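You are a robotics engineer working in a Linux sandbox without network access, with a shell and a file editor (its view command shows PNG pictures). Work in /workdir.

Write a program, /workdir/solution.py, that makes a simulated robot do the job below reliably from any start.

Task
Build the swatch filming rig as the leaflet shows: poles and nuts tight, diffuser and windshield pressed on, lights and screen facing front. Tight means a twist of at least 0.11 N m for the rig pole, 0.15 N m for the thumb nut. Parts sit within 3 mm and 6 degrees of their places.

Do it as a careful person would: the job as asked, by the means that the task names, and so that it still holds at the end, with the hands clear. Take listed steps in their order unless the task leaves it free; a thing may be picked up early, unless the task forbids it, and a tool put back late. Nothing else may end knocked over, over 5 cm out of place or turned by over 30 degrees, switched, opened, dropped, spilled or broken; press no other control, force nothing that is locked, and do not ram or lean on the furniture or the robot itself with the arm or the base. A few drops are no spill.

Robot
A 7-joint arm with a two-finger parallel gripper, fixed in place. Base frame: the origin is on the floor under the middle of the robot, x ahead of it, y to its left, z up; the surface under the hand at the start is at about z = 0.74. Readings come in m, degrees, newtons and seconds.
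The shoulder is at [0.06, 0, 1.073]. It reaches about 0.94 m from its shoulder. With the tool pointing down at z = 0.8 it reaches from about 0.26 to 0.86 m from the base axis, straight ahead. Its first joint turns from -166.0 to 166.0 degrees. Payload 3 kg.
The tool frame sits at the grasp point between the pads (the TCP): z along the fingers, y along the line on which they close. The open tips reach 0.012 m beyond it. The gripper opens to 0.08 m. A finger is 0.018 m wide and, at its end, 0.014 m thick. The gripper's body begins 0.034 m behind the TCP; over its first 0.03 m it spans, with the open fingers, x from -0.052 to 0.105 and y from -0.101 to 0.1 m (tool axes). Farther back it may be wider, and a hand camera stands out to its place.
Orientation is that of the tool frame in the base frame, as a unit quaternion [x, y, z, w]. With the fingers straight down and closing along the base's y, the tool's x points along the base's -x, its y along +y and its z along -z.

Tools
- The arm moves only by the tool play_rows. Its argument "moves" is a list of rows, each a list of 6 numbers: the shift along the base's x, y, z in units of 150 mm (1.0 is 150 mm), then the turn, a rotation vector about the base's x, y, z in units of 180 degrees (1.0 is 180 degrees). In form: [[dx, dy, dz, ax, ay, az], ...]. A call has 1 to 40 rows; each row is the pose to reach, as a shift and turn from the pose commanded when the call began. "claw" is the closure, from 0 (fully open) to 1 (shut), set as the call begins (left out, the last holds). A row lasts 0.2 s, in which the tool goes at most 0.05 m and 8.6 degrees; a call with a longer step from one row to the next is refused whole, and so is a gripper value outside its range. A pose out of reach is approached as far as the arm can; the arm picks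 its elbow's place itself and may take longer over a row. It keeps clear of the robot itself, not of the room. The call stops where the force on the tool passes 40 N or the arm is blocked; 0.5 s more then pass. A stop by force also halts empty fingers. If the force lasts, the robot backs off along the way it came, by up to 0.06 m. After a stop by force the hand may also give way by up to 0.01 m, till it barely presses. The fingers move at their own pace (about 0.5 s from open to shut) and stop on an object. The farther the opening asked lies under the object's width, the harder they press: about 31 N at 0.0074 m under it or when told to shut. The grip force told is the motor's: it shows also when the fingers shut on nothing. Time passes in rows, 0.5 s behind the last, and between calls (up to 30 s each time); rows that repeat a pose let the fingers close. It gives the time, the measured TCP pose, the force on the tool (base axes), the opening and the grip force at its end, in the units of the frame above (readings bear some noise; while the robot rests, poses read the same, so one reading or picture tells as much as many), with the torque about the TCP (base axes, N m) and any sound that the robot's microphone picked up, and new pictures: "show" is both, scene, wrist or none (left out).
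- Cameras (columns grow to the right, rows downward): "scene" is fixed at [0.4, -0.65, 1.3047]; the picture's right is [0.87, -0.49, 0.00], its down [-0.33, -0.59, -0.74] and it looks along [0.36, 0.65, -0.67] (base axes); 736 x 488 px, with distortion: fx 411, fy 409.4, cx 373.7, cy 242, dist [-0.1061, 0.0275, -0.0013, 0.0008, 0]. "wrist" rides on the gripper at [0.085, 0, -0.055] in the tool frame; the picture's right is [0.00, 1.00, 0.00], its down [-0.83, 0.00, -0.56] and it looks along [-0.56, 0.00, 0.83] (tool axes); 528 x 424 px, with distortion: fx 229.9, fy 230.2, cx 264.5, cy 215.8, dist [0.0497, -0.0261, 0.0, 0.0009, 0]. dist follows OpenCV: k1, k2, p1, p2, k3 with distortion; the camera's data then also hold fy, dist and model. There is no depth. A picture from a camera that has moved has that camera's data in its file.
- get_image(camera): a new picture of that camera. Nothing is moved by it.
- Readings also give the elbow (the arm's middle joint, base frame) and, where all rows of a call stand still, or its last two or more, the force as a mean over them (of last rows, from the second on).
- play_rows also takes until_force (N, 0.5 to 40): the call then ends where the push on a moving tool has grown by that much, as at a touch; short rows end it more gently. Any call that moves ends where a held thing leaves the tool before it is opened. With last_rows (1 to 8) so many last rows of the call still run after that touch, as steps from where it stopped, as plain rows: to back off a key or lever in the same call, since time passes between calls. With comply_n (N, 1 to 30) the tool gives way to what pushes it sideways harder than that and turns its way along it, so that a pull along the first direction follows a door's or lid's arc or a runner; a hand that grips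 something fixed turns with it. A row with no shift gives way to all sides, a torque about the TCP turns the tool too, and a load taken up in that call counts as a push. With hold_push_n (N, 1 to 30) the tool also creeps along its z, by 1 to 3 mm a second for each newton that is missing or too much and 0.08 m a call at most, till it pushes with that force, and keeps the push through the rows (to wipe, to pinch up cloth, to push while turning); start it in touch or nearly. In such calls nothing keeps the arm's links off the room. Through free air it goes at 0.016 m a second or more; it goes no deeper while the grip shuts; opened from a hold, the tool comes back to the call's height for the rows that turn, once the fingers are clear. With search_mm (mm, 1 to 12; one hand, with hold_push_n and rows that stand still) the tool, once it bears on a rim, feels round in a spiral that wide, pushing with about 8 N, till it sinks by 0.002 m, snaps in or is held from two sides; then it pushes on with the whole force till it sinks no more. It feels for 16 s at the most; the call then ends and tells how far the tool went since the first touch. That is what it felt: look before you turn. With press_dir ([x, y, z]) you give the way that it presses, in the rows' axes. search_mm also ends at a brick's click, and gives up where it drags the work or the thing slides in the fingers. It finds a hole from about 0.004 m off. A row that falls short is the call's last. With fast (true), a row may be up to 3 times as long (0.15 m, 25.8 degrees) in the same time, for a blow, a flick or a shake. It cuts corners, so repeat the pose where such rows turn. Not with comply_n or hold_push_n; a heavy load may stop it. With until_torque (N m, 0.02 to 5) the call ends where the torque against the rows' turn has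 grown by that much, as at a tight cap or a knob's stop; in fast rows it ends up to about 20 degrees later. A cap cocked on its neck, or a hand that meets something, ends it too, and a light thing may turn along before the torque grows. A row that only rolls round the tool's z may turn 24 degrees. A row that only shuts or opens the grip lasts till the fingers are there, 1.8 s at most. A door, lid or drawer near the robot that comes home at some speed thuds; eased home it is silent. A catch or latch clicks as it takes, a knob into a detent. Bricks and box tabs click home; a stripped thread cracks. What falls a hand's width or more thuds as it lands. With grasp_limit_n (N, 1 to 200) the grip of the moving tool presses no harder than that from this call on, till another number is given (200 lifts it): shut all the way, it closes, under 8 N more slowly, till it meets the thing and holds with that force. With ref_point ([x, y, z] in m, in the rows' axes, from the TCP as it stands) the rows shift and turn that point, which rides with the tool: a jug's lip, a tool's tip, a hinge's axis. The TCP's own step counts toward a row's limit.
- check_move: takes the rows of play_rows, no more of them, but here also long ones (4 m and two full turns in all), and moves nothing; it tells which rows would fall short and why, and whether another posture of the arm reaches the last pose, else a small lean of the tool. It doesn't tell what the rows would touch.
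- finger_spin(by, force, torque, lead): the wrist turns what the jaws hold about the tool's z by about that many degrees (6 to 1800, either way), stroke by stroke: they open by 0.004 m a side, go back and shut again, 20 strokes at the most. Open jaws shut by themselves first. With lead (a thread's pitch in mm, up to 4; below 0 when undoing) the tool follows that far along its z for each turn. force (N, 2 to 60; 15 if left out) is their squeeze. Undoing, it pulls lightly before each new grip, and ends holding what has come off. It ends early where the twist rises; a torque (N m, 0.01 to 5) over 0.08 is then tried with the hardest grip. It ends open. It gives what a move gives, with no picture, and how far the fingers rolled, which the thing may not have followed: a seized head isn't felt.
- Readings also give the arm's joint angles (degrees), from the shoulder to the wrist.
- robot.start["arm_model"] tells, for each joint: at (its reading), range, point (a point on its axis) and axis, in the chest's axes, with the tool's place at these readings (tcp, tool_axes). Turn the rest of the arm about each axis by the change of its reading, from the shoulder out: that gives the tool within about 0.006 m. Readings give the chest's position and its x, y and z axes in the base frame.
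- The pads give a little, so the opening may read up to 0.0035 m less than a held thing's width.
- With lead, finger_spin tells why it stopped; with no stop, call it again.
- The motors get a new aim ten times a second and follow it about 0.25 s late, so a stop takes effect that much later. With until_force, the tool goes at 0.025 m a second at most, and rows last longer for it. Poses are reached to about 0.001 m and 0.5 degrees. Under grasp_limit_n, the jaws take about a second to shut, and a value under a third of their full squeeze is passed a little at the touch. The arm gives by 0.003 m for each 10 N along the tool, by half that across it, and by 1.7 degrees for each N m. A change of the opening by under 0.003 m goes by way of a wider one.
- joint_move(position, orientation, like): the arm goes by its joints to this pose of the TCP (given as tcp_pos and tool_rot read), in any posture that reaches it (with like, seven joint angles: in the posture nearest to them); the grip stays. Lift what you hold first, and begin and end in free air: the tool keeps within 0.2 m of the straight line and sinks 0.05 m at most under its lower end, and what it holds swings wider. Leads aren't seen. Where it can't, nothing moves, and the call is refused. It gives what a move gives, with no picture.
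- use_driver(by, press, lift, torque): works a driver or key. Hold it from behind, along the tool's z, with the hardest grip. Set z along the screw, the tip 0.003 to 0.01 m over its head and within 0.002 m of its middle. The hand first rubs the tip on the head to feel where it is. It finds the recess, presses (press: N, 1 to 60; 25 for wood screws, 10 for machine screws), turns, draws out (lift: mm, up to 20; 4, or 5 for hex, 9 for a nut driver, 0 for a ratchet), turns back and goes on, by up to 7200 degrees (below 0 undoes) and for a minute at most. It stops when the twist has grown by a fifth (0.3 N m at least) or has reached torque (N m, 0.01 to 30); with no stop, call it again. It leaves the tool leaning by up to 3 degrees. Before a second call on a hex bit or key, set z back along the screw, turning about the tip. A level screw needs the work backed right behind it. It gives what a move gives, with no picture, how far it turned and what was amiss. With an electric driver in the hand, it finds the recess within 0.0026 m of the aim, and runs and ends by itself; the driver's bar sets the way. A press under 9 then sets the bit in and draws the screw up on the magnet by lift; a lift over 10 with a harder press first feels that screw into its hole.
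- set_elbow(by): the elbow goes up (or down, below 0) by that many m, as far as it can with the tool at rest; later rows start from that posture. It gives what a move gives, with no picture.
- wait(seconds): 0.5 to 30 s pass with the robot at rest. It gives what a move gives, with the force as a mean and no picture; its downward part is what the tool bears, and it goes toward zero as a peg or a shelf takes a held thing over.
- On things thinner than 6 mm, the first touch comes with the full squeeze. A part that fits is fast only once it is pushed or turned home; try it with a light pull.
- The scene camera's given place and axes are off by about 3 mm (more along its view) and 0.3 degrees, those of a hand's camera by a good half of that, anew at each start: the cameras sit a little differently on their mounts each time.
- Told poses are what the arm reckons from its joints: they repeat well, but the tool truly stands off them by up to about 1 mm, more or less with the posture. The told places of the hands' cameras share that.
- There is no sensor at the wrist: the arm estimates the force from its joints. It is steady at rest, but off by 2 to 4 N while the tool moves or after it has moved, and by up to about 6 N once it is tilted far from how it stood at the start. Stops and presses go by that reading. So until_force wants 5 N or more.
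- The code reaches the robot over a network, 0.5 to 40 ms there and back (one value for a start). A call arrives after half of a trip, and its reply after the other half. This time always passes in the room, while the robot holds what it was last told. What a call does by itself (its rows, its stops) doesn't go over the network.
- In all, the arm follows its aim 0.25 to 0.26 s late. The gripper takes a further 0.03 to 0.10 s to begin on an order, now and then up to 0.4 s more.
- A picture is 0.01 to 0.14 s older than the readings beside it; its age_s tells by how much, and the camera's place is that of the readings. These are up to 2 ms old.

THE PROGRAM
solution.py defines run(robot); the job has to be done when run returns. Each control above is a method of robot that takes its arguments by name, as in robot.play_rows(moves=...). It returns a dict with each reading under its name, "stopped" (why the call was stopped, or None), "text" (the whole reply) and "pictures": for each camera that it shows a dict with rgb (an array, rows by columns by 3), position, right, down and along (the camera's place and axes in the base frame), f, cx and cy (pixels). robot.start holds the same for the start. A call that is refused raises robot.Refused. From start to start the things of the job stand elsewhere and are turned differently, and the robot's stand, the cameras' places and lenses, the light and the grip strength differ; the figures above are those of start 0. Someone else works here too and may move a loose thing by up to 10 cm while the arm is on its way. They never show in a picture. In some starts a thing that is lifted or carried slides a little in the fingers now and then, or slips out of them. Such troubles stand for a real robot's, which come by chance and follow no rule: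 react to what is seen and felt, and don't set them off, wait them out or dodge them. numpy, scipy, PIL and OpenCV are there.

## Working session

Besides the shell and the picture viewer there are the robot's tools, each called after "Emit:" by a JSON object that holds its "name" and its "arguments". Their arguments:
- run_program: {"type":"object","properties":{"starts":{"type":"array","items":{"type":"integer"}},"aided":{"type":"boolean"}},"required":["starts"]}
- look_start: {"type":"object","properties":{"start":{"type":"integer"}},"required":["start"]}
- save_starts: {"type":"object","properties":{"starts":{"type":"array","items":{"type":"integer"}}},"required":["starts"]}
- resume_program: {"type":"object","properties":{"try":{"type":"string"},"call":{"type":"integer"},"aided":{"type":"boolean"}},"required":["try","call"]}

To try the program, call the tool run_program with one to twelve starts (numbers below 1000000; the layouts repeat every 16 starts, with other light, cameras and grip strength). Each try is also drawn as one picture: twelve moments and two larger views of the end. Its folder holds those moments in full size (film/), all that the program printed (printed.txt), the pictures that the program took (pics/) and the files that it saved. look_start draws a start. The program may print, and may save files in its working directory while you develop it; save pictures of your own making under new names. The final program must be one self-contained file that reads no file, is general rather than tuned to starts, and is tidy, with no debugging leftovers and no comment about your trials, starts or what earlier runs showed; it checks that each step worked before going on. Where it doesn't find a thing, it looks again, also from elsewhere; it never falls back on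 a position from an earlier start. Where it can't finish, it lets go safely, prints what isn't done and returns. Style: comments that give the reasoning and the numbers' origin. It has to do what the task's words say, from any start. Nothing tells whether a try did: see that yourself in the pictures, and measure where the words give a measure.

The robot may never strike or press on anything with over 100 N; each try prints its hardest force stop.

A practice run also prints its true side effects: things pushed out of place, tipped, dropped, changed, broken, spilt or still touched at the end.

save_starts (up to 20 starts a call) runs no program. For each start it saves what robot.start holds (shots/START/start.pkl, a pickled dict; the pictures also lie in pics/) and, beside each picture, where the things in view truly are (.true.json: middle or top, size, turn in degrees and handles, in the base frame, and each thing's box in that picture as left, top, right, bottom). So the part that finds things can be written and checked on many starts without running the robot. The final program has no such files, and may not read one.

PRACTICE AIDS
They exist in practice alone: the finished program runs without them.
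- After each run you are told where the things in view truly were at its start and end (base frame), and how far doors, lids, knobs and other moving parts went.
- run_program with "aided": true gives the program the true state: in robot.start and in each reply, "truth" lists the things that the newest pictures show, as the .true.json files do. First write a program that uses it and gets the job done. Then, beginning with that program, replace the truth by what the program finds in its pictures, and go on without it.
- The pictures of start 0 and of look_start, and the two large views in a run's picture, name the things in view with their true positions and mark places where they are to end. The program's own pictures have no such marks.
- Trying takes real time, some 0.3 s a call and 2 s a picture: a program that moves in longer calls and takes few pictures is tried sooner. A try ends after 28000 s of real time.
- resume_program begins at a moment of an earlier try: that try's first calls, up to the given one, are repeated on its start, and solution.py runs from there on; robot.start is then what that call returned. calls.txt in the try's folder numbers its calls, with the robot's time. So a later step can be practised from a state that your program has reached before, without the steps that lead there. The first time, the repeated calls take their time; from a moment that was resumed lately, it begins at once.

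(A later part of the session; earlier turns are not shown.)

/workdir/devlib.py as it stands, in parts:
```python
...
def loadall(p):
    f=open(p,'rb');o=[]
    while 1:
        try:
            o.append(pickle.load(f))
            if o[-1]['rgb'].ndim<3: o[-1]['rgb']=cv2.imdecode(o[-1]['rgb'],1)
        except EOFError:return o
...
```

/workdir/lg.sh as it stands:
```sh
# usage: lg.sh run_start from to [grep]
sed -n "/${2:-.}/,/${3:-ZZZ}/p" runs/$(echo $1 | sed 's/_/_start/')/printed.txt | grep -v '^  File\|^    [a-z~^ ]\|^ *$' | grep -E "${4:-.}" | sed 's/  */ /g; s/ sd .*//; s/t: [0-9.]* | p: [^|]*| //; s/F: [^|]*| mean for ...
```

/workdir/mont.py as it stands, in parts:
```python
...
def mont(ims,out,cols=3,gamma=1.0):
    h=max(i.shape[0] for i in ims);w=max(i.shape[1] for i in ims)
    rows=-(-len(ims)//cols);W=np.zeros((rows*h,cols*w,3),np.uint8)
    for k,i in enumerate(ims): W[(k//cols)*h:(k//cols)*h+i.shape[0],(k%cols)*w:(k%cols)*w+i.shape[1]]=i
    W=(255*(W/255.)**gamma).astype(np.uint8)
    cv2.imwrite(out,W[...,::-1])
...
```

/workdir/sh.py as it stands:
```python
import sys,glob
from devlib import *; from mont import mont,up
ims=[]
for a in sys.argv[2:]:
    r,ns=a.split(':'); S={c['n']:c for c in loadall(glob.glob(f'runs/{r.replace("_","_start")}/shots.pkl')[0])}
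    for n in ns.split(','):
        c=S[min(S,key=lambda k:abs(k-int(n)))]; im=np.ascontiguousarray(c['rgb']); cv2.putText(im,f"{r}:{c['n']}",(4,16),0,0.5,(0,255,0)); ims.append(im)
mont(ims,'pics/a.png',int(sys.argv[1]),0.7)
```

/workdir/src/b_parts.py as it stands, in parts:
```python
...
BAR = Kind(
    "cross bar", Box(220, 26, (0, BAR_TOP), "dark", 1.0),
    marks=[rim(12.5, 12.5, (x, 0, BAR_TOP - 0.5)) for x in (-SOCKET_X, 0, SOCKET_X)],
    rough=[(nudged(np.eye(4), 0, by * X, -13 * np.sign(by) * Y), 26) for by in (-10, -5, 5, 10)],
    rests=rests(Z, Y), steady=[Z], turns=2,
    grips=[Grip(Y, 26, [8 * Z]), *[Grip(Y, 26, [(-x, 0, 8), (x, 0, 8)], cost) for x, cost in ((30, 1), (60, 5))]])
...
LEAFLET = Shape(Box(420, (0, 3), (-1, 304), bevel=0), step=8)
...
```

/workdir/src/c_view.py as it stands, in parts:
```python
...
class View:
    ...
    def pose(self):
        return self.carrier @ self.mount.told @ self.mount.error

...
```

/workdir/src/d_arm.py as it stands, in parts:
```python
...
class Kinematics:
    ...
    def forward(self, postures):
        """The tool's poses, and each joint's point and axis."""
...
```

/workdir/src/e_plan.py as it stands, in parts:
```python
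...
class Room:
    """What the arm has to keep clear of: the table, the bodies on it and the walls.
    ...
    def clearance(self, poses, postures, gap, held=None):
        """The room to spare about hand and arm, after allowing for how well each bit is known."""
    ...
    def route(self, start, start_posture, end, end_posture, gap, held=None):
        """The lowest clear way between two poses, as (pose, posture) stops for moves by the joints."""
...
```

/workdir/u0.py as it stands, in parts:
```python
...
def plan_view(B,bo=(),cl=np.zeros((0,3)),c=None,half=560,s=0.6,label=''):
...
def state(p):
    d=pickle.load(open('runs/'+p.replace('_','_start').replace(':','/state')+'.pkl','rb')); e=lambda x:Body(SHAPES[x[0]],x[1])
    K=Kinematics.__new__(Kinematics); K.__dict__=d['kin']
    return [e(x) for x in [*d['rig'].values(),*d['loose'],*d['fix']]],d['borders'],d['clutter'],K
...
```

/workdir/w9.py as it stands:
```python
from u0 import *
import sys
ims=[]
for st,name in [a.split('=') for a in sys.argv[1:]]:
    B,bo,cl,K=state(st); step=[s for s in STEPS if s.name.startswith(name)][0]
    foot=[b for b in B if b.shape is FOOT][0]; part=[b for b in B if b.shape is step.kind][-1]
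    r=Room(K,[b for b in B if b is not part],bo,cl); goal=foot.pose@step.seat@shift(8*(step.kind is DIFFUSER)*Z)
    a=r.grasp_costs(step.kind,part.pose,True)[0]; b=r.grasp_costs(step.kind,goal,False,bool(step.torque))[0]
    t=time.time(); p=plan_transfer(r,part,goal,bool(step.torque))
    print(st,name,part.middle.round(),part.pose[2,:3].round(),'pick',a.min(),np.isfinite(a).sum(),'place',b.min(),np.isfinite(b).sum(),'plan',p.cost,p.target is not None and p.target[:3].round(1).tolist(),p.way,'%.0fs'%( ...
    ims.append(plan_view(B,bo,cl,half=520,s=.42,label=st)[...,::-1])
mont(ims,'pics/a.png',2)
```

```bash
cd /workdir; sh lg.sh 037_87 "pick micro" "STEP colour" "pick|down|left|slide|!|FIND" 200 | head -20; cat > r1.py <<'EOF'
from u0 import *
S={c['n']:c for c in loadall('runs/037_start87/shots.pkl') if 380<c['n']<402}
for n,c in S.items(): print(n,c['joints'],c['tool'][:3,3],c['tool'][:3,2],c['gap'])
B,bo,cl,K=state('037_87:393'); r=Room(K,B,bo,cl); C=S[389]; E=S[400]
st=r.route(C['tool'],C['joints'],E['tool'],E['joints'],80)
last=C['joints']
for p,qq in st:
    path=np.linspace(last,qq,30); P=K.forward(path)[0]; print(p[:3,3],qq,r.clearance(P,path,80).round()); last=qq
EOF
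python3 r1.py; ls runs/037_start87/film; python3 sh.py 3 037_87:387,389,400
```

```text
 pick microphone 340 cost 4.5 tilt 37 gap 33 [ 8. 0. 36.] [ 36. 42. -4. 108. 131. 11. 42.] None False
 slide microphone 0.38 0.40 0.41 way 0.9 [-0. 0. 0.1] [-0. -1.2 0. ]
 slide microphone 0.40 0.57 0.57 way 0.8 [-0.1 -0. 0.2] [-0.1 -0.9 0.1]
 down 365 [ 0.7 1.24 12.05] [ 0.32 -0.4 -0.06] F: [-1.6, -1.5, 0.3] | gap: 0.0199 | row 5: FORCE
 down true-goal [-0.16 0.36 10.04] 79.0 0 ('foot', ([ 0.72, -0.45, -0.95]), 82.0, 0)
 down 369 [-0.62 -1.36 13.6 ] [-0.35 0.37 7.87] F: [-2.1, -1.9, -0.8] | gap: 0.0199 | row 4: FORCE
 down true-goal [-2.28 1.05 11.04] 87.0 1 ('foot', ([ 0.72, -0.45, -0.95]), 82.0, 0)
 down 373 [-0.03 -0.3 13.49] [ 0. -0.18 -7.57] F: [-1.7, -3.4, 1.1] | gap: 0.0199 | row 4: FORCE
 down true-goal [-1.29 1.2 11.04] 72.0 0 ('foot', ([ 0.72, -0.45, -0.95]), 82.0, 0)
 down 377 [-1.02 -0.23 13.64] [-0.08 0.31 -0.25] F: [-2.3, -2.1, 1.5] | gap: 0.0199 | row 4: FORCE
 down true-goal [-1.29 1.2 11.04] 79.0 1 ('foot', ([ 0.72, -0.45, -0.95]), 82.0, 0)
 down 381 [1.43 1.6 1.64] [ 0.28 -0.42 -0.2 ] F: [-2.2, -1.4, 0.4] | gap: 0.0199 | row 14: FORCE r
 down true-goal [-0.01 -0.63 -0.96] 79.0 0 ('foot', ([ 0.72, -0.45, -0.95]), 82.0, 0)
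 down 383 [1.48 1.64 1.64] [ 0.35 -0.33 -0.2 ] F: [-1.2, -1.8, 0.4] | gap: 0.0199 | row 4: FORCE
 down true-goal [-0.01 -0.63 -0.96] 79.0 0 ('foot', ([ 0.72, -0.45, -0.95]), 82.0, 0)
 ! 390 joint_move REFUSED it found no way there; nothing moved
 ! 391 joint_move REFUSED it found no way there; nothing moved
 ! 392 joint_move REFUSED it found no way there; nothing moved
 ! 393 joint_move REFUSED it found no way there; nothing moved
 FIND rig foot 4 0.52 (([476., 408., 756.]), 91, array([-0., 0., 1.]), 1)
382 [ 136.    46.8  -80.3  154.6  150.9   46.1 -116.3] [401.4 318.1 881. ] [ 0.5   0.62 -0.6 ] 19.900000000000002
384 [ 135.9   46.8  -80.3  154.6  150.8   46.3 -116.3] [401.5 318.1 881. ] [ 0.5   0.63 -0.6 ] 19.900000000000002
387 [ 142.3   45.5  -86.2  158.4  148.4   45.1 -115.7] [388.9 302.3 895.6] [ 0.5   0.62 -0.61] 33.0
389 [ 152.7   44.2  -99.3  159.6  138.1   40.9 -109.4] [388.5 300.7 945.8] [ 0.49  0.63 -0.61] 33.0
400 [  42.6  -16.7   -0.1  138.4   -0.1   58.6 -179.7] [ 388.8  300.6 1060.4] [-0.   -0.01 -1.  ] 80.0
[ 455.68  350.18 1237.5 ] [ 154.     59.31 -118.18  140.82  143.91   29.46 -115.14] [25. 25. 25. 25. 25. 25. 25. 25. 25. 25. 25. 25. 25. 25. 25. 25. 25. 25. 25. 25. 25. 25. 25. 25. 25. 25. 25. 25. 25. 25.]
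[ 460.77  247.91 1311.18] [ 154.     62.54 -137.04  147.92  127.55   45.64 -106.09] [25. 25. 25. 25. 25. 25. 25. 25. 25. 25. 25. 25. 25. 25. 25. 25. 25. 25. 25. 25. 25. 25. 25. 25. 25. 25. 25. 25. 25. 25.]
[ 368.51  228.38 1369.91] [ 151.71   84.96 -146.43  155.    116.83   59.03 -130.21] [25. 25. 25. 25. 25. 25. 25. 25. 25. 25. 25. 25. 25. 25. 25. 25. 25. 25. 25. 25. 25. 25. 25. 25. 25. 25. 25. 25. 25. 25.]
[ 347.91  174.22 1212.94] [  33.47  -57.62  -15.3   154.72   29.07   59.93 -174.53] [25. 25. 25. 25. 25. 25. 25. 25. 25. 25. 25. 25. 25. 25. 25. 25. 25. 25. 25. 25. 25. 25. 25. 25. 25. 25. 25. 25. 25. 25.]
[ 409.89  175.54 1197.08] [  32.28  -38.88  -13.25  140.7    18.78   66.48 -174.34] [25. 25. 25. 25. 25. 25. 25. 25. 25. 25. 25. 25. 25. 25. 25. 25. 25. 25. 25. 25. 25. 25. 25. 25. 25. 25. 25. 25. 25. 25.]
[ 388.8  300.6 1060.4] [  42.6  -16.7   -0.1  138.4   -0.1   58.6 -179.7] [25. 25. 25. 25. 25. 25. 25. 25. 25. 25. 25. 25. 25. 25. 25. 25. 25. 25. 25. 25. 25. 25. 25. 25. 25. 25. 25. 25. 25. 25.]
00_0s.png
01_24s.png
02_96s.png
03_164s.png
04_246s.png
05_364s.png
06_555s.png
07_747s.png
08_1050s.png
09_1303s.png
10_1695s.png
11_1801s.png
```

View /workdir/pics/a.png

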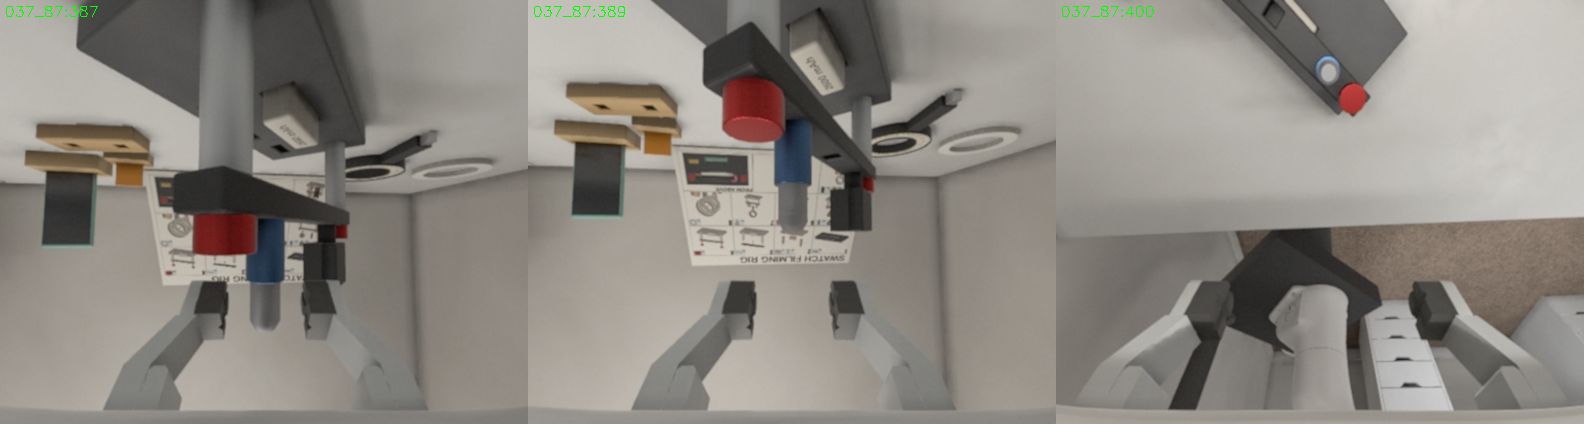

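```bash
cd /workdir; ls runs/037_start88/state*; sh lg.sh 037_81 "" "" "Trying|pick|TRUE MOVE|confirm.*\*(diff|remo)|FIND (diff|shut)" 150 | grep -B7 -A2 "Trying" | grep -v "rig pole\|nut" | head -50; python3 w9.py 037_88:298=cross
```

```text
runs/037_start88/state115.pkl
runs/037_start88/state149.pkl
runs/037_start88/state153.pkl
runs/037_start88/state169.pkl
runs/037_start88/state182.pkl
runs/037_start88/state191.pkl
runs/037_start88/state206.pkl
runs/037_start88/state215.pkl
runs/037_start88/state228.pkl
runs/037_start88/state237.pkl
runs/037_start88/state252.pkl
runs/037_start88/state261.pkl
runs/037_start88/state274.pkl
runs/037_start88/state283.pkl
runs/037_start88/state49.pkl
runs/037_start88/state83.pkl
 FIND shutter remote 20 0.53 (([ 785., -250., 765.]), 83, array([ 0., -0., 1.]), 1)
 FIND diffuser ring 20 0.61 (([729., 283., 745.]), 0, array([-0., -0., 1.]), 1)
Trying again: the hand can't get at the battery pack or its place.
 pick phone 155 cost 20.6 tilt 8 gap 80 [ -0. -0. 117.] [-31. 57. 0. 62. 5. 54. -34.] None [540. 280. 740.]
 TRUE MOVE 180 phone [ 749. -398. 819.] [540. 280. 813.] 0 tcp [542. 277. 882.]
--
 pick ring light 498 cost 7.5 tilt 7 gap 36 [50. 0. 15.] [ 6. 48. 0. 94. 1. 46. 5.] None False
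 TRUE MOVE 531 ring light [665. 115. 749.] [627. -83. 948.] 90 tcp [ 597. -134. 994.]
 pick diffuser ring 538 cost 2.7 tilt 0 gap 30 [ 25. -43. 15.] [ 19. 58. -0. 75. 0. 46. -191.] None False
 confirm 543 *diffu=60
 confirm 549 *diffu=54
 TRUE MOVE 551 diffuser ring [728. 281. 745.] [705. 193. 745.] 0 tcp [753. 238. 780.]
 confirm 551 *diffu=13
Trying again: the diffuser ring doesn't show as it was thought to stand.
 FIND diffuser ring 4 0.63 (([705., 192., 745.]), 0, array([0., 0., 1.]), 1)
 FIND diffuser ring 6 0.59 (([705., 193., 746.]), 0, array([-0., 0., 1.]), 1)
--
 confirm 630 *remot=40
 confirm 632 *remot=42
 confirm 634 *remot=35
 TRUE MOVE 660 shutter remote [ 784. -250. 765.] [ 463. -396. 765.] 0 tcp [ 400. -400. 802.]
 pick shutter remote 662 cost 2.2 tilt 60 gap 42 [ 0. -3. 38.] [-58. 59. 1. 76. 27. 99. 23.] None False
 confirm 665 *remot=21
 confirm 668 *remot=11
Trying again: the shutter remote doesn't show as it was thought to stand.
 FIND shutter remote 4 0.62 (([ 463., -396., 765.]), 12, array([-0., -0., 1.]), 1)
 FIND shutter remote 6 0.63 (([ 463., -396., 765.]), 11, array([-0., -0., 1.]), 1)
 pick shutter remote 687 cost 2.2 tilt 60 gap 42 [ 0. 3. 38.] [ -33. 33. -4. 128. -128. 46. -15.] None False
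 confirm 691 *remot=53
 confirm 694 *remot=52
 confirm 696 *remot=55
 confirm 698 *remot=52
Trying again: the shutter remote didn't go in.
 TRUE MOVE 804 shutter remote [ 463. -396. 765.] [ 406. -517. 765.] 0 tcp [ 421. -508. 793.]
 pick shutter remote 821 cost 2.1 tilt 60 gap 42 [ 0. -3. 38.] [-73. 50. 3. 96. 62. 70. 36.] None False
 confirm 827 *remot=16
Trying again: the shutter remote doesn't show as it was thought to stand.
 pick shutter remote 845 cost 2.1 tilt 60 gap 42 [-0. -3. 38.] [-73. 50. 3. 96. 62. 70. 36.] None False
 confirm 848 *remot=53Traceback (most recent call last):
  File "/workdir/w9.py", line 5, in <module>
    B,bo,cl,K=state(st); step=[s for s in STEPS if s.name.startswith(name)][0]
              ~~~~~^^^^
  File "/workdir/u0.py", line 51, in state
    d=pickle.load(open('runs/'+p.replace('_','_start').replace(':','/state')+'.pkl','rb')); e=lambda x:Body(SHAPES[x[0]],x[1])
                  ~~~~^^^^^^^^^^^^^^^^^^^^^^^^^^^^^^^^^^^^^^^^^^^^^^^^^^^^^^^^^^^^^^^^^^^
FileNotFoundError: [Errno 2] No such file or directory: 'runs/037_start88/state298.pkl'
```

View /workdir/pics/a.png

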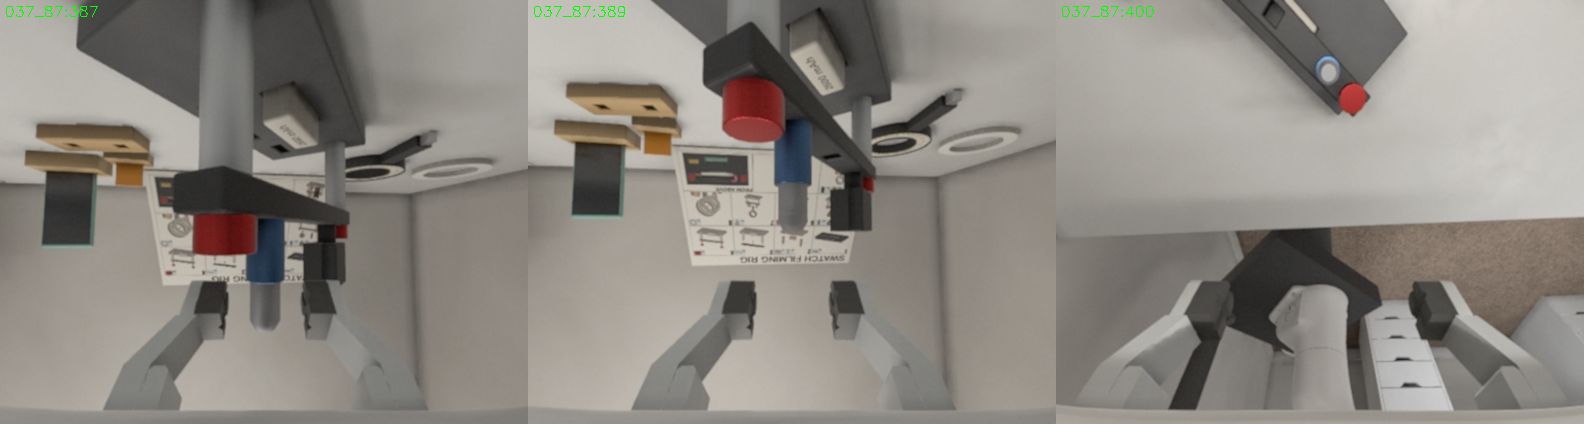

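```bash
cd /workdir; sh lg.sh 037_81 "pick shutter remote 687" "Trying" "down|held true|slide" 130 | head -13; sh lg.sh 037_81 "pick shutter remote 6[12]" "pick shutter remote 662" "held true|slide|set" 130; python3 - <<'EOF'
from u0 import *
B,bo,cl,K=state('037_88:283'); bar=[b for b in B if b.shape is BAR][0]
V=[c for c in loadall('runs/037_start88/shots.pkl') if c['n'] in range(163,170)]
print([b.pose[:3,3] for b in B if b.shape is LEAFLET])
mont([plan_view(B,bo,cl,c=bar.middle,half=230,s=.92)[...,::-1],np.asarray(V[-1]['rgb'])],'pics/a.png',2)
EOF
```

```text
 look 701 held true-est [-0.15 0.17 0.09] tilt 0 est 0 gap 29.4
 look 709 held true-est [-0.02 -0.02 0.08] tilt 0 est 0 gap 29.4
 look 711 held true-est [ 0.13 -0.33 -0.47] tilt 0 est 0 gap 29.4
 slide shutter remote 0.51 0.52 0.63 way 7.1 [ 1.4 -0. 0.6] [-0. 8.4 0. ]
 look 714 held true-est [-2.66 0.23 -1.88] tilt 8 est 0 gap 29.4
 look 716 held true-est [-2.5 0.23 -2.5 ] tilt 9 est 0 gap 29.4
 slide shutter remote 0.61 0.67 0.66 way 1.2 [ 0.8 0.1 -0.7] [-0. 0.3 0. ]
 down 719 [-0.44 -0.4 16.87] [0.13 0.23 0.12] F: [2.1, 0.5, 3.1] | gap: 0.0294 | row 3: FORCE
 look 720 held true-est [-2.24 0.27 -1.69] tilt 9 est 0 gap 29.4
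 down true-goal [ 0.72 -3.06 16.17] 91.0 9 ('foot', ([-0.61, 0.6 , -0.33]), -89.0, 0)
 down 723 [ 0.76 0.46 17.02] [ 0.08 -0.38 -0.04] F: [2.7, 0.3, 1.5] | gap: 0.0294 | row 3: FORCE
 look 724 held true-est [-2.29 0.16 -1.56] tilt 8 est 0 gap 29.4
 down true-goal [-0.26 -2.04 16.17] 91.0 8 ('foot', ([-0.61, 0.6 , -0.33]), -89.0, 0)
 look 637 held true-est [ 7.18 -1.51 4.83] tilt 3 est 0 gap 9.7
 look 642 held true-est [ 7.24 -0.87 5.78] tilt 2 est 0 gap 9.5
 look 644 held true-est [ 7.54 -1.03 5.38] tilt 2 est 0 gap 9.5
 slide shutter remote 0.19 0.18 0.57 way 16.9 [-2.1 0.1 8.1] [ -0. -16.1 0. ]
 look 649 held true-est [14.75 -1.09 -2.25] tilt 18 est 0 gap 9.7
 look 651 held true-est [14.47 -1.29 -2.29] tilt 18 est 0 gap 9.7
 slide shutter remote 0.27 0.40 0.68 way 1.8 [ 1.5 0. -1. ] [ 0. -1.1 0. ]
 look 654 held true-est [13.74 -1.25 -1.23] tilt 19 est 0 gap 9.7
 look 656 held true-est [13.8 -0.25 -1.14] tilt 19 est 0 gap 9.5
 slide shutter remote 0.63 0.71 0.71 way 0.1 [-0. 0. 0.] [0. 0.1 0. ]
 set 657 [-0.2 -0.29 -0.59] [-0.07 0.24 -0.07] F: [3.2, 1.7, 0.6] | gap: 0.0095
 set true-goal [-0.94 7.01 20. ] 3.0 19 ('foot', ([-0.78, 0.27, -0.32]), -89.0, 0)
[array([812.08,  48.96, 747.51])]
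```

View /workdir/pics/a.png

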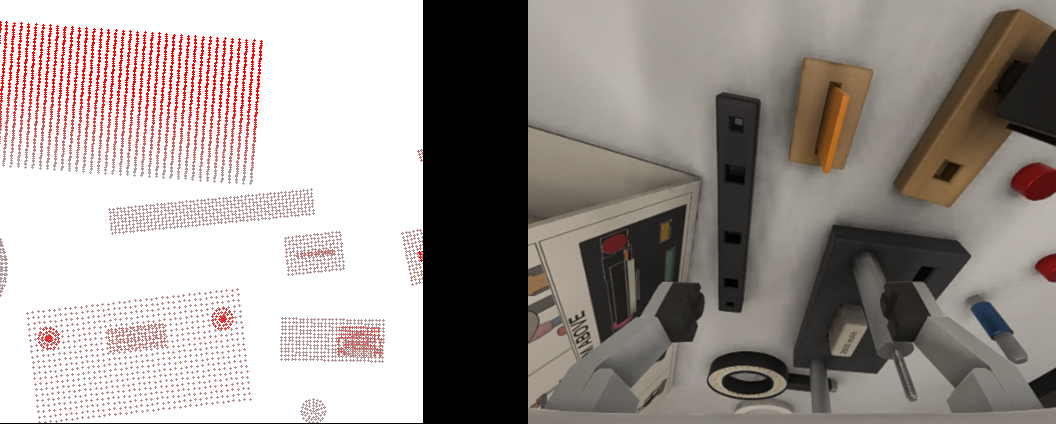

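```bash
cd /workdir; ls; ls src; wc src/*; grep -n "sector == 360" -r src
```

```text
__pycache__
crop.py
devlib.py
e40.py
e41.py
e42.py
e43.py
e44.py
ed.py
last.sh
lf.py
lf2.py
lg.sh
m1.py
m2.py
mk0.sh
mk1.sh
mont.py
o1.txt
o2.txt
p2.sh
p6.sh
pics
r1.py
r2.py
r3.py
r3.sh
r4.py
r5.py
r6.py
runs
sh.py
shots
solution.py
src
start0
t1.py
t2.py
t3.py
t4.py
t5.py
t6.py
t7.py
t8.py
t9.py
tab.py
u0.py
u1.py
u2.py
u3.py
u4.py
u5.py
u6.py
u7.py
u8.py
v1.py
v2.py
v3.py
v4.py
v5.py
w1.py
w10.py
w11.py
w12.py
w2.py
w3.py
w4.py
w5.py
w6.py
w7.py
w8.py
w9.py
worlds.pkl
worlds2.pkl
x_dif.py
x_dif2.py
x_dif3.py
x_drop.py
x_nut.py
x_spin.py
a_geom.py
b_parts.py
base0.py
c_view.py
d_arm.py
dev0.py
dev1.py
e_plan.py
f_find.py
g_build.py
   342   1941  15079 src/a_geom.py
   152   1434   9870 src/b_parts.py
    42    127   2049 src/base0.py
   227   1493  12282 src/c_view.py
   204   1251  10520 src/d_arm.py
    43    169   3277 src/dev0.py
   103    396   6804 src/dev1.py
   337   2633  20344 src/e_plan.py
   300   2200  17016 src/f_find.py
   713   4070  36335 src/g_build.py
  2463  15714 133576 total
src/f_find.py:197:    pose = best_near(part.pose, 0, *[180] * (sector == 360 and kind.telltale is None))
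```

```bash
cd /workdir; cat src/f_find.py
```

```text
# ----------------------------------------------------------------------------- finding things

CELL = 5.0
STAND, REACH = 270.0, 1020.0        # how far the robot's own dark stand reaches, and how far its hand
# Ratings under which a thing counts as gone, and from which as seen and as seen for sure.
GONE, SEEN, SURE = 0.2, 0.36, 0.5
NEARBY = np.mgrid[-4:5:2, -4:5:2, :1].reshape(3, -1).T      # shifts by which a known place may be off


def likeness(tone, *paints):
    misfit = np.min([dot(off, off) for off in ((tone - PAINTS[paint][0]) / PAINTS[paint][1] for paint in paints)], 0)
    return (1 / (1 + misfit ** 3)).astype(np.float32)


def rate(body, views, others, shifts=np.zeros((1, 3))):
    """From 0 to 1, how well the pictures show a body's edges and paints if it is moved by each shift."""
    others = [other for other in others if other is not body]
    edges = Edges(body, views, others, 6 + np.ceil(norm(shifts).max() / 2))
    if not edges.count:
        return np.zeros(len(shifts))
    weight = np.where(edges.outer, 1, 0.3)
    sharp = weight @ edges.support(edges.across @ shifts.T / edges.pixel[:, None]) / (weight.sum() + 2)
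    shape, alike = body.shape, [np.zeros((2, len(shifts)))]
    some = np.flatnonzero(shape.paints)[:150]
    for view in views:
        eye = carry(inv(body.pose), view.eye)
        seen = some[dot(shape.normals[some], unit(eye - shape.points[some])) > 0.35]
        points = carry(body.pose, shape.points[seen] - 0.5 * shape.normals[seen])
        shown = ~shape.blocks(eye, shape.points[seen], -0.3) & view.sees(points, others)
        alike += [likeness(view.sample(points[shown & (shape.paints[seen] == paint), None] + shifts, view.tone), paint)
                  for paint in set(shape.paints[seen[shown]])]
    return sharp * np.sqrt(np.concatenate(alike).mean(0))


def yaw_sector(kind, up):
    """The turn about the vertical after which a resting part looks the same again; 0 if it is round."""
    alike = sum(dot(pose[:3, :3] @ up, up) > 0.999 for pose in kind.alike)
    return 360 / alike if alike < ROUND else 0


def best_views(body, views, others, count):
    """The views that show most of a body, and from as many sides as may be."""
    points = body.points[:20]
    sights = np.reshape([view.eye - body.middle for view in views], (-1, 3))
    worth = np.array([view.sees(points, others).mean() * view.focal[0] for view in views]) / (norm(sights) + 150)
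    chosen = []
    while len(chosen) < count and worth.max(initial=0) > 0:
        chosen.append(views[worth.argmax()])
        worth *= np.minimum(norm(unit(sights) - unit(sights[worth.argmax()])) / 0.5, 1)
    return chosen


class Search:
    """Looks for parts on the table, in several pictures at once."""

    def __init__(self, views, borders, leaflet):
        self.views, self.borders, self.leaflet, self.grid = views, borders, leaflet, table_grid((400, 0), 900)
        self.images = {}

    def painted(self, view, paints):
        """For each pixel, how like the paints it is and whether it counts; the leaflet shows all paints."""
        if (view, paints) not in self.images:
            alike, counts = likeness(view.tone, *paints), view.unhidden * (1 - view.silhouette(self.leaflet))
            if "milky" in paints:
                # Its tint is hardly other than the table's, but it shows as a band lighter than either side.
                alike *= cv2.morphologyEx(view.tone[..., 0], cv2.MORPH_TOPHAT, np.ones((31, 31))) > 0.1
            self.images[view, paints] = np.dstack([alike * counts, counts])
        return self.images[view, paints]

    def spots(self, part, others):
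        """Yields places where the pictures agree on a patch of a part's paint, of about its size."""
        height = np.median(part.points[np.isin(part.shape.paints, part.shape.sought), 2]) - TABLE
        points, size = self.grid + height * Z, min(part.shape.radius, 60)
        alike, shown = sum(view.sample(points, self.painted(view, part.shape.sought)) for view in self.views).T
        allowed = within(self.borders, points, 10) & (norm(points[..., :2]) > STAND) & (norm(points[..., :2]) < REACH)
        share = (alike / (shown + 0.7)).T ** 2 * allowed
        for other in others:
            near = norm(points - other.middle) < other.shape.radius + 8
            share[near] *= other.distance(points[near]) > 8
        patch = ndimage.gaussian_filter(share, size / 3 / CELL) - ndimage.gaussian_filter(share, 1.5 * size / CELL)
        patch *= allowed
        enough = max(patch.max() / 6, 0.003)
        while patch.max() > enough:
            spot = points[np.unravel_index(patch.argmax(), patch.shape)]
            yield spot * (X + Y)
            patch[norm(points - spot) < max(0.7 * part.shape.radius, 28)] = 0

    def guess(self, shapes, pose, others):
        """The turn and shift of a pose in which the shapes' outlines hold most of their paint, and its score."""
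        part = Body(shapes[0], pose)
        # A spot of the diffuser lies on its ring, far from its middle.
        step, reach = max(part.shape.radius / 9, 4), 9 if part.shape is DIFFUSER else 5
        shifts = step * np.mgrid[-reach:reach + 1, -reach:reach + 1, :1].reshape(3, -1).T
        poses = np.array([nudged(pose, 0, yaw * Z, part.middle)
                          for yaw in spread(0, yaw_sector(part.shape, pose[2, :3]), 12)[:-1]])
        views, scores = best_views(part, self.views, others, 6), []
        for shape in shapes:
            points, a, b = shape.edges[:3, ::len(shape.edges[0]) // 40 + 1, 1]
            probes = np.r_[points + 1.2 * step * unit(a + b), (shape.points + 1.2 * step * shape.normals)[:24],
                           (shape.points - 1.5 * shape.normals)[:40]]
            sums = np.zeros((len(shifts), len(poses), 2, 2))
            for view in views:
                eyes = carry_each(inv(poses), view.eye[None]).transpose(0, 2, 1)
                inside, hidden = (one.blocks(eyes, 2 * probes - eyes, 0) for one in (shape, part.shape))
                sides = np.stack([inside, ~inside], 1) & ((shape is part.shape) | ~hidden[:, None])
                moves = view.project(part.middle + shifts) - view.project(part.middle)
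                pixels = view.project(carry_each(poses, probes).transpose(0, 2, 1)) + moves[:, None, None]
                sums += sides.astype(np.float32) @ read_off(self.painted(view, shape.sought), pixels)
            scores.append(sums[..., 0] / (sums[..., 1] + 20) @ [1, -1])
        by, which = np.unravel_index(np.argmax(np.mean(scores, 0)), scores[0].shape)
        return np.mean(scores, 0).max(), shift(shifts[by]) @ poses[which]

    def find(self, kind, others, props):
        """The best sighting of a part that is none of the others: its rating, the part and any holder.

        It is sought on the table, and then on top of the props.
        """
        best, found = 0.0, []
        alike = [other for other in others if set(other.shape.sought) & set(kind.sought)]
        for on_top, rest in itertools.product([False] + [True] * bool(props), kind.rests):
            if on_top and rest.holder:
                continue
            # Once it is seen for sure, the other ways of resting need only be tried on that spot.
            sure, shapes = best > SURE, [kind] + [rest.holder] * bool(rest.holder)
            pose, beside = kind.resting(rest.up, rest.height + 6 * on_top), alike if on_top else others
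            spots = [found[0].middle * (X + Y)] if sure else self.spots(Body(kind, pose), beside)
            for some in itertools.batched(itertools.islice(spots, 10 if on_top else 30), 10):
                guesses = [self.guess(shapes, shift(spot) @ pose, beside) for spot in some]
                guesses = [guess for guess in guesses if on_top or not overlaps(Body(kind, guess[1]), others, 0.25)]
                for _, guess in sorted(guesses, key=lambda guess: -guess[0])[:2]:
                    bodies = [Body(shape, guess) for shape in shapes]
                    views = best_views(bodies[0], self.views, beside, 5)
                    rating = settle_on(bodies[0], views, props) if on_top else settle(bodies, views, others)
                    if rating > best + 0.03 * (sure + on_top) and not overlaps(bodies[0], others, 0.1):
                        best, found = rating, bodies
                if best > SURE:
                    break
        return best, found


def table_grid(centre, reach):
    steps = np.arange(-reach, reach + 1, CELL)
    return np.dstack(np.meshgrid(centre[0] + steps, centre[1] + steps, [TABLE], indexing="ij"))


def within(borders, points, margin):
    return np.all([points @ normal < offset - margin for normal, offset in [*borders, (-Z, 0)]], 0)


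def overlaps(part, others, share):
    points = part.points[:100]
    return any((other.distance(points) < -0.5).mean() > share for other in others
               if norm(other.middle - part.middle) < other.shape.radius + part.shape.radius)


def right_way_up(part, views):
    """A part's pose, turned over if its telltale face proves to be at the other end."""
    kind = part.shape
    depth = (kind.points @ kind.telltale).max()
    band = depth * kind.telltale + np.mgrid[-10:11, -2:3, :1].reshape(3, -1).T * [kind.points[:, 0].max() / 15, 1, 1]

    def evidence(levels):
        # A plain face varies by under 6 %; print makes that over 10 %, and a hole is over 40 % darker than its rim.
        if kind is BATTERY:
            return levels.std() - 0.075
        return min(levels[:10].mean(), levels[-10:].mean()) - levels[40:65].mean() - 0.2

    def shown(pose):
        points, normal = carry(pose, band), pose[:3, :3] @ kind.telltale
        facing = [unit(view.eye - points[0]) @ normal * view.sees(points).all() for view in views]
        view = views[np.argmax(facing)]
        return evidence(view.sample(points, view.tone)[:, 0]) * (max(facing) > 0.25)

    print("label", shown(part.pose), shown(part.pose @ shift(2 * kind.middle[2] * Z) @ turn(X, 180)))
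    return max(part.pose, part.pose @ shift(2 * kind.middle[2] * Z) @ turn(X, 180), key=shown)


def settle(bodies, views, others, reach=12, reversed_worth=1.0):
    """Brings a resting part (with its holder) to the shift and turn that rate best; returns the rating.

    One whose two ends differ is also tried end for end, where its rating counts by reversed_worth.
    """
    part, kind = bodies[0], bodies[0].shape
    sector, step = yaw_sector(kind, part.pose[2, :3]), min(350 / kind.radius, 12)
    shifts = np.mgrid[-reach:reach + 1:2, -reach:reach + 1:2, :1].reshape(3, -1).T

    def best_near(pose, *ends):
        yaws = np.array([end + by * step for end in ends for by in range(-2, 3)] if sector else [0])
        turned = [nudged(pose, 0, yaw * Z, carry(pose, kind.middle)) for yaw in yaws]
        ratings = np.array([sum(rate(Body(body.shape, at), views, others, shifts) for body in bodies) for at in turned])
        ratings[yaws > 90] *= reversed_worth
        which, by = np.unravel_index(ratings.argmax(), ratings.shape)
        return shift(shifts[by]) @ turned[which]

    pose = best_near(part.pose, 0, *[180] * (sector == 360 and kind.telltale is None))
    if kind is RING_LIGHT:
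        # The ring outweighs its stem in the rating, so the stem is sought by itself, all round.
        pose = best_near(max((pose @ turn(Z, by) for by in range(0, 360, 6)),
                             key=lambda at: rate(Body(RING_STEM, at), views[:3], others, NEARBY).max()), 0)
    for body in bodies:
        body.pose = pose
    fit(bodies, views, (3, 3, 0.3, 0, 0, 8 * bool(sector)), others, widths=(2, 1.5, 1.2))
    return np.mean([rate(body, views, [*others, *bodies]) for body in bodies])


def settle_on(part, views, props):
    """As settle, for a part that is raised and tilted by the low things under it; 0 if there are none."""
    under = np.concatenate([prop.points for prop in props])
    under = under[under[:, 2] < TABLE + LOW]
    for reach in (12, 6, 0):
        points = part.points
        floor = np.array([under[near, 2].max(initial=TABLE) for near in KDTree(under[:, :2]).query_ball_point(points[:, :2], 3)])
        if floor.max() == TABLE:
            return 0
        # It rests where its middle is lowest with none of its points under the floor.
        levers = np.c_[np.ones(len(points)), np.cross(points - part.middle, Z)[:, :2]]
        rise, *tilt = linprog(X, -levers, points[:, 2] - floor, bounds=[(None, None)] + [(-0.4, 0.4)] * 2).x
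        part.pose = nudged(part.pose, rise * Z, np.degrees([*tilt, 0]), part.middle)
        if reach:
            settle([part], views, props, reach)
    fit([part], views, (2, 2, 2, 4, 4, 3), props)
    return rate(part, views, props)[0]


def slide_in_hand(held, first, views, downs):
    """How a held part has moved since the first picture, or None. All is in the tool's frame.

    It may have slid in one of the given directions and swivelled between the pads; a ring that is
    held by its wall can also droop.
    """
    kind = held.shape
    by_wall = kind in (RING_LIGHT, DIFFUSER) and abs(held.middle[1]) > 20
    slack = (2, 1, 2, 3, 3, 3) if by_wall else (2, 0.1, 2, 0.1, 3, 0.1)

    def fitted(pose, these, *widths):
        body = Body(kind, pose)
        fit([body], these, slack, about=0 * Z, widths=widths)
        return body.pose

    def way(pose):
        return norm(carry(pose, kind.points[:60]) - carry(before, kind.points[:60])).max()

    def worth(pose):
        return rate(Body(kind, pose), views, [])[0] / (1 + way(pose) / 150)

    # Comparing fit with fit cancels the errors of the model and the camera.
    before = fitted(held.pose, [first], 2, 1.5)
    starts = [shift(by * down) @ turn(Y, swivel) @ before for swivel in range(-20, 21, 5)
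              for by, down in [(0, Z), *itertools.product((3, 6, 9, 12), downs)]]
    starts += [turn(axis, by) @ before for axis in (X, Z) for by in (-8, -4, 4, 8) if by_wall]
    likely = sorted((fitted(start, views[:1], 8, 4) for start in starts), key=worth)[-3:]
    now = max((fitted(pose, views, 2.5, 2, 1.5) for pose in [before, *likely]), key=worth)
    print("   slide", kind.name, "%.2f %.2f %.2f way %.1f" % (rate(Body(kind, before), [first], [])[0], worth(before), worth(now), way(now)), (now @ inv(before))[:3, 3].round(1), rotvec(now @ inv(before)).round(1))
    # The ring light fills the picture; a smaller part has to fit clearly better before a move is believed.
    margin = 0 if kind is RING_LIGHT else 0.15 * worth(before) + 0.03
    return now @ inv(before) if way(now) > 0.7 and worth(now) > worth(before) + margin else None


def table_borders(views, leaflet, foot):
    """The table's edges as (outward normal, offset): the straight lines beyond which it is darker."""
    levels = [np.where(view.unhidden > view.silhouette([leaflet]) + 0.5, view.tone[..., 0], np.nan) for view in views]
    standing = np.r_[foot.points, leaflet.points]

    def border(yaw):
        out, along = turn(Z, bearing(leaflet.pose[:3, 0]) + yaw)[:3, :2].T
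        offsets, sideways = (standing @ out).max() + np.arange(0, 500, CELL), foot.middle @ along + spread(-500, 500, 20)
        lines = TABLE * Z + offsets[:, None, None] * out + sideways[:, None] * along
        level = np.array([view.sample(lines, image) for view, image in zip(views, levels)])
        drop = level[:, :-4] - level[:, 4:]
        share = (drop > 0.12).sum((0, 2)) / (np.isfinite(drop).sum((0, 2)) + 10)
        return share.max(), out, offsets[share.argmax() + 2]

    frames = [[border(askew + side) for side in range(0, 360, 90)] for askew in range(-20, 21)]
    best = max(frames, key=lambda frame: sum(share for share, *_ in frame))
    return [(out, offset) for share, out, offset in best if share > 0.45]


def other_things(views, bodies, borders):
    """Points in whatever else stands on the table: where no picture sees through to a plain surface."""
    def busy(view):
        steps = cv2.morphologyEx(view.tone, cv2.MORPH_GRADIENT, np.ones((3, 3)))
        marked = (steps[..., 0] > 0.2) | (norm(view.tone[..., 1:]) > 0.14)
        known = view.silhouette(bodies)
        return np.dstack([cv2.morphologyEx(marked * (1 - known), cv2.MORPH_CLOSE, np.ones((13, 13))), 1 - known])

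    grid = table_grid((400, 0), 1000)[::2, ::2]
    on_table = within(borders, grid, 30)
    images = [busy(view) * view.unhidden[..., None] for view in views]
    known = KDTree(np.concatenate([body.points for body in bodies]))
    # What stands on the table is unbroken from there up, so each level is sought over the last.
    filled, found = on_table, []
    for height in range(12, 320, 14):
        points = grid + height * Z
        taken, shown = np.moveaxis(sum(view.sample(points, image) for view, image in zip(views, images)), 2, 0)
        filled = on_table & ndimage.binary_dilation(filled) & (taken > 0.7 * shown + 0.6)
        filled[filled] = known.query(points[filled], distance_upper_bound=20)[0] > 15
        found.append(grid[filled] + (height + 7) * Z)
    return np.concatenate(found)
```

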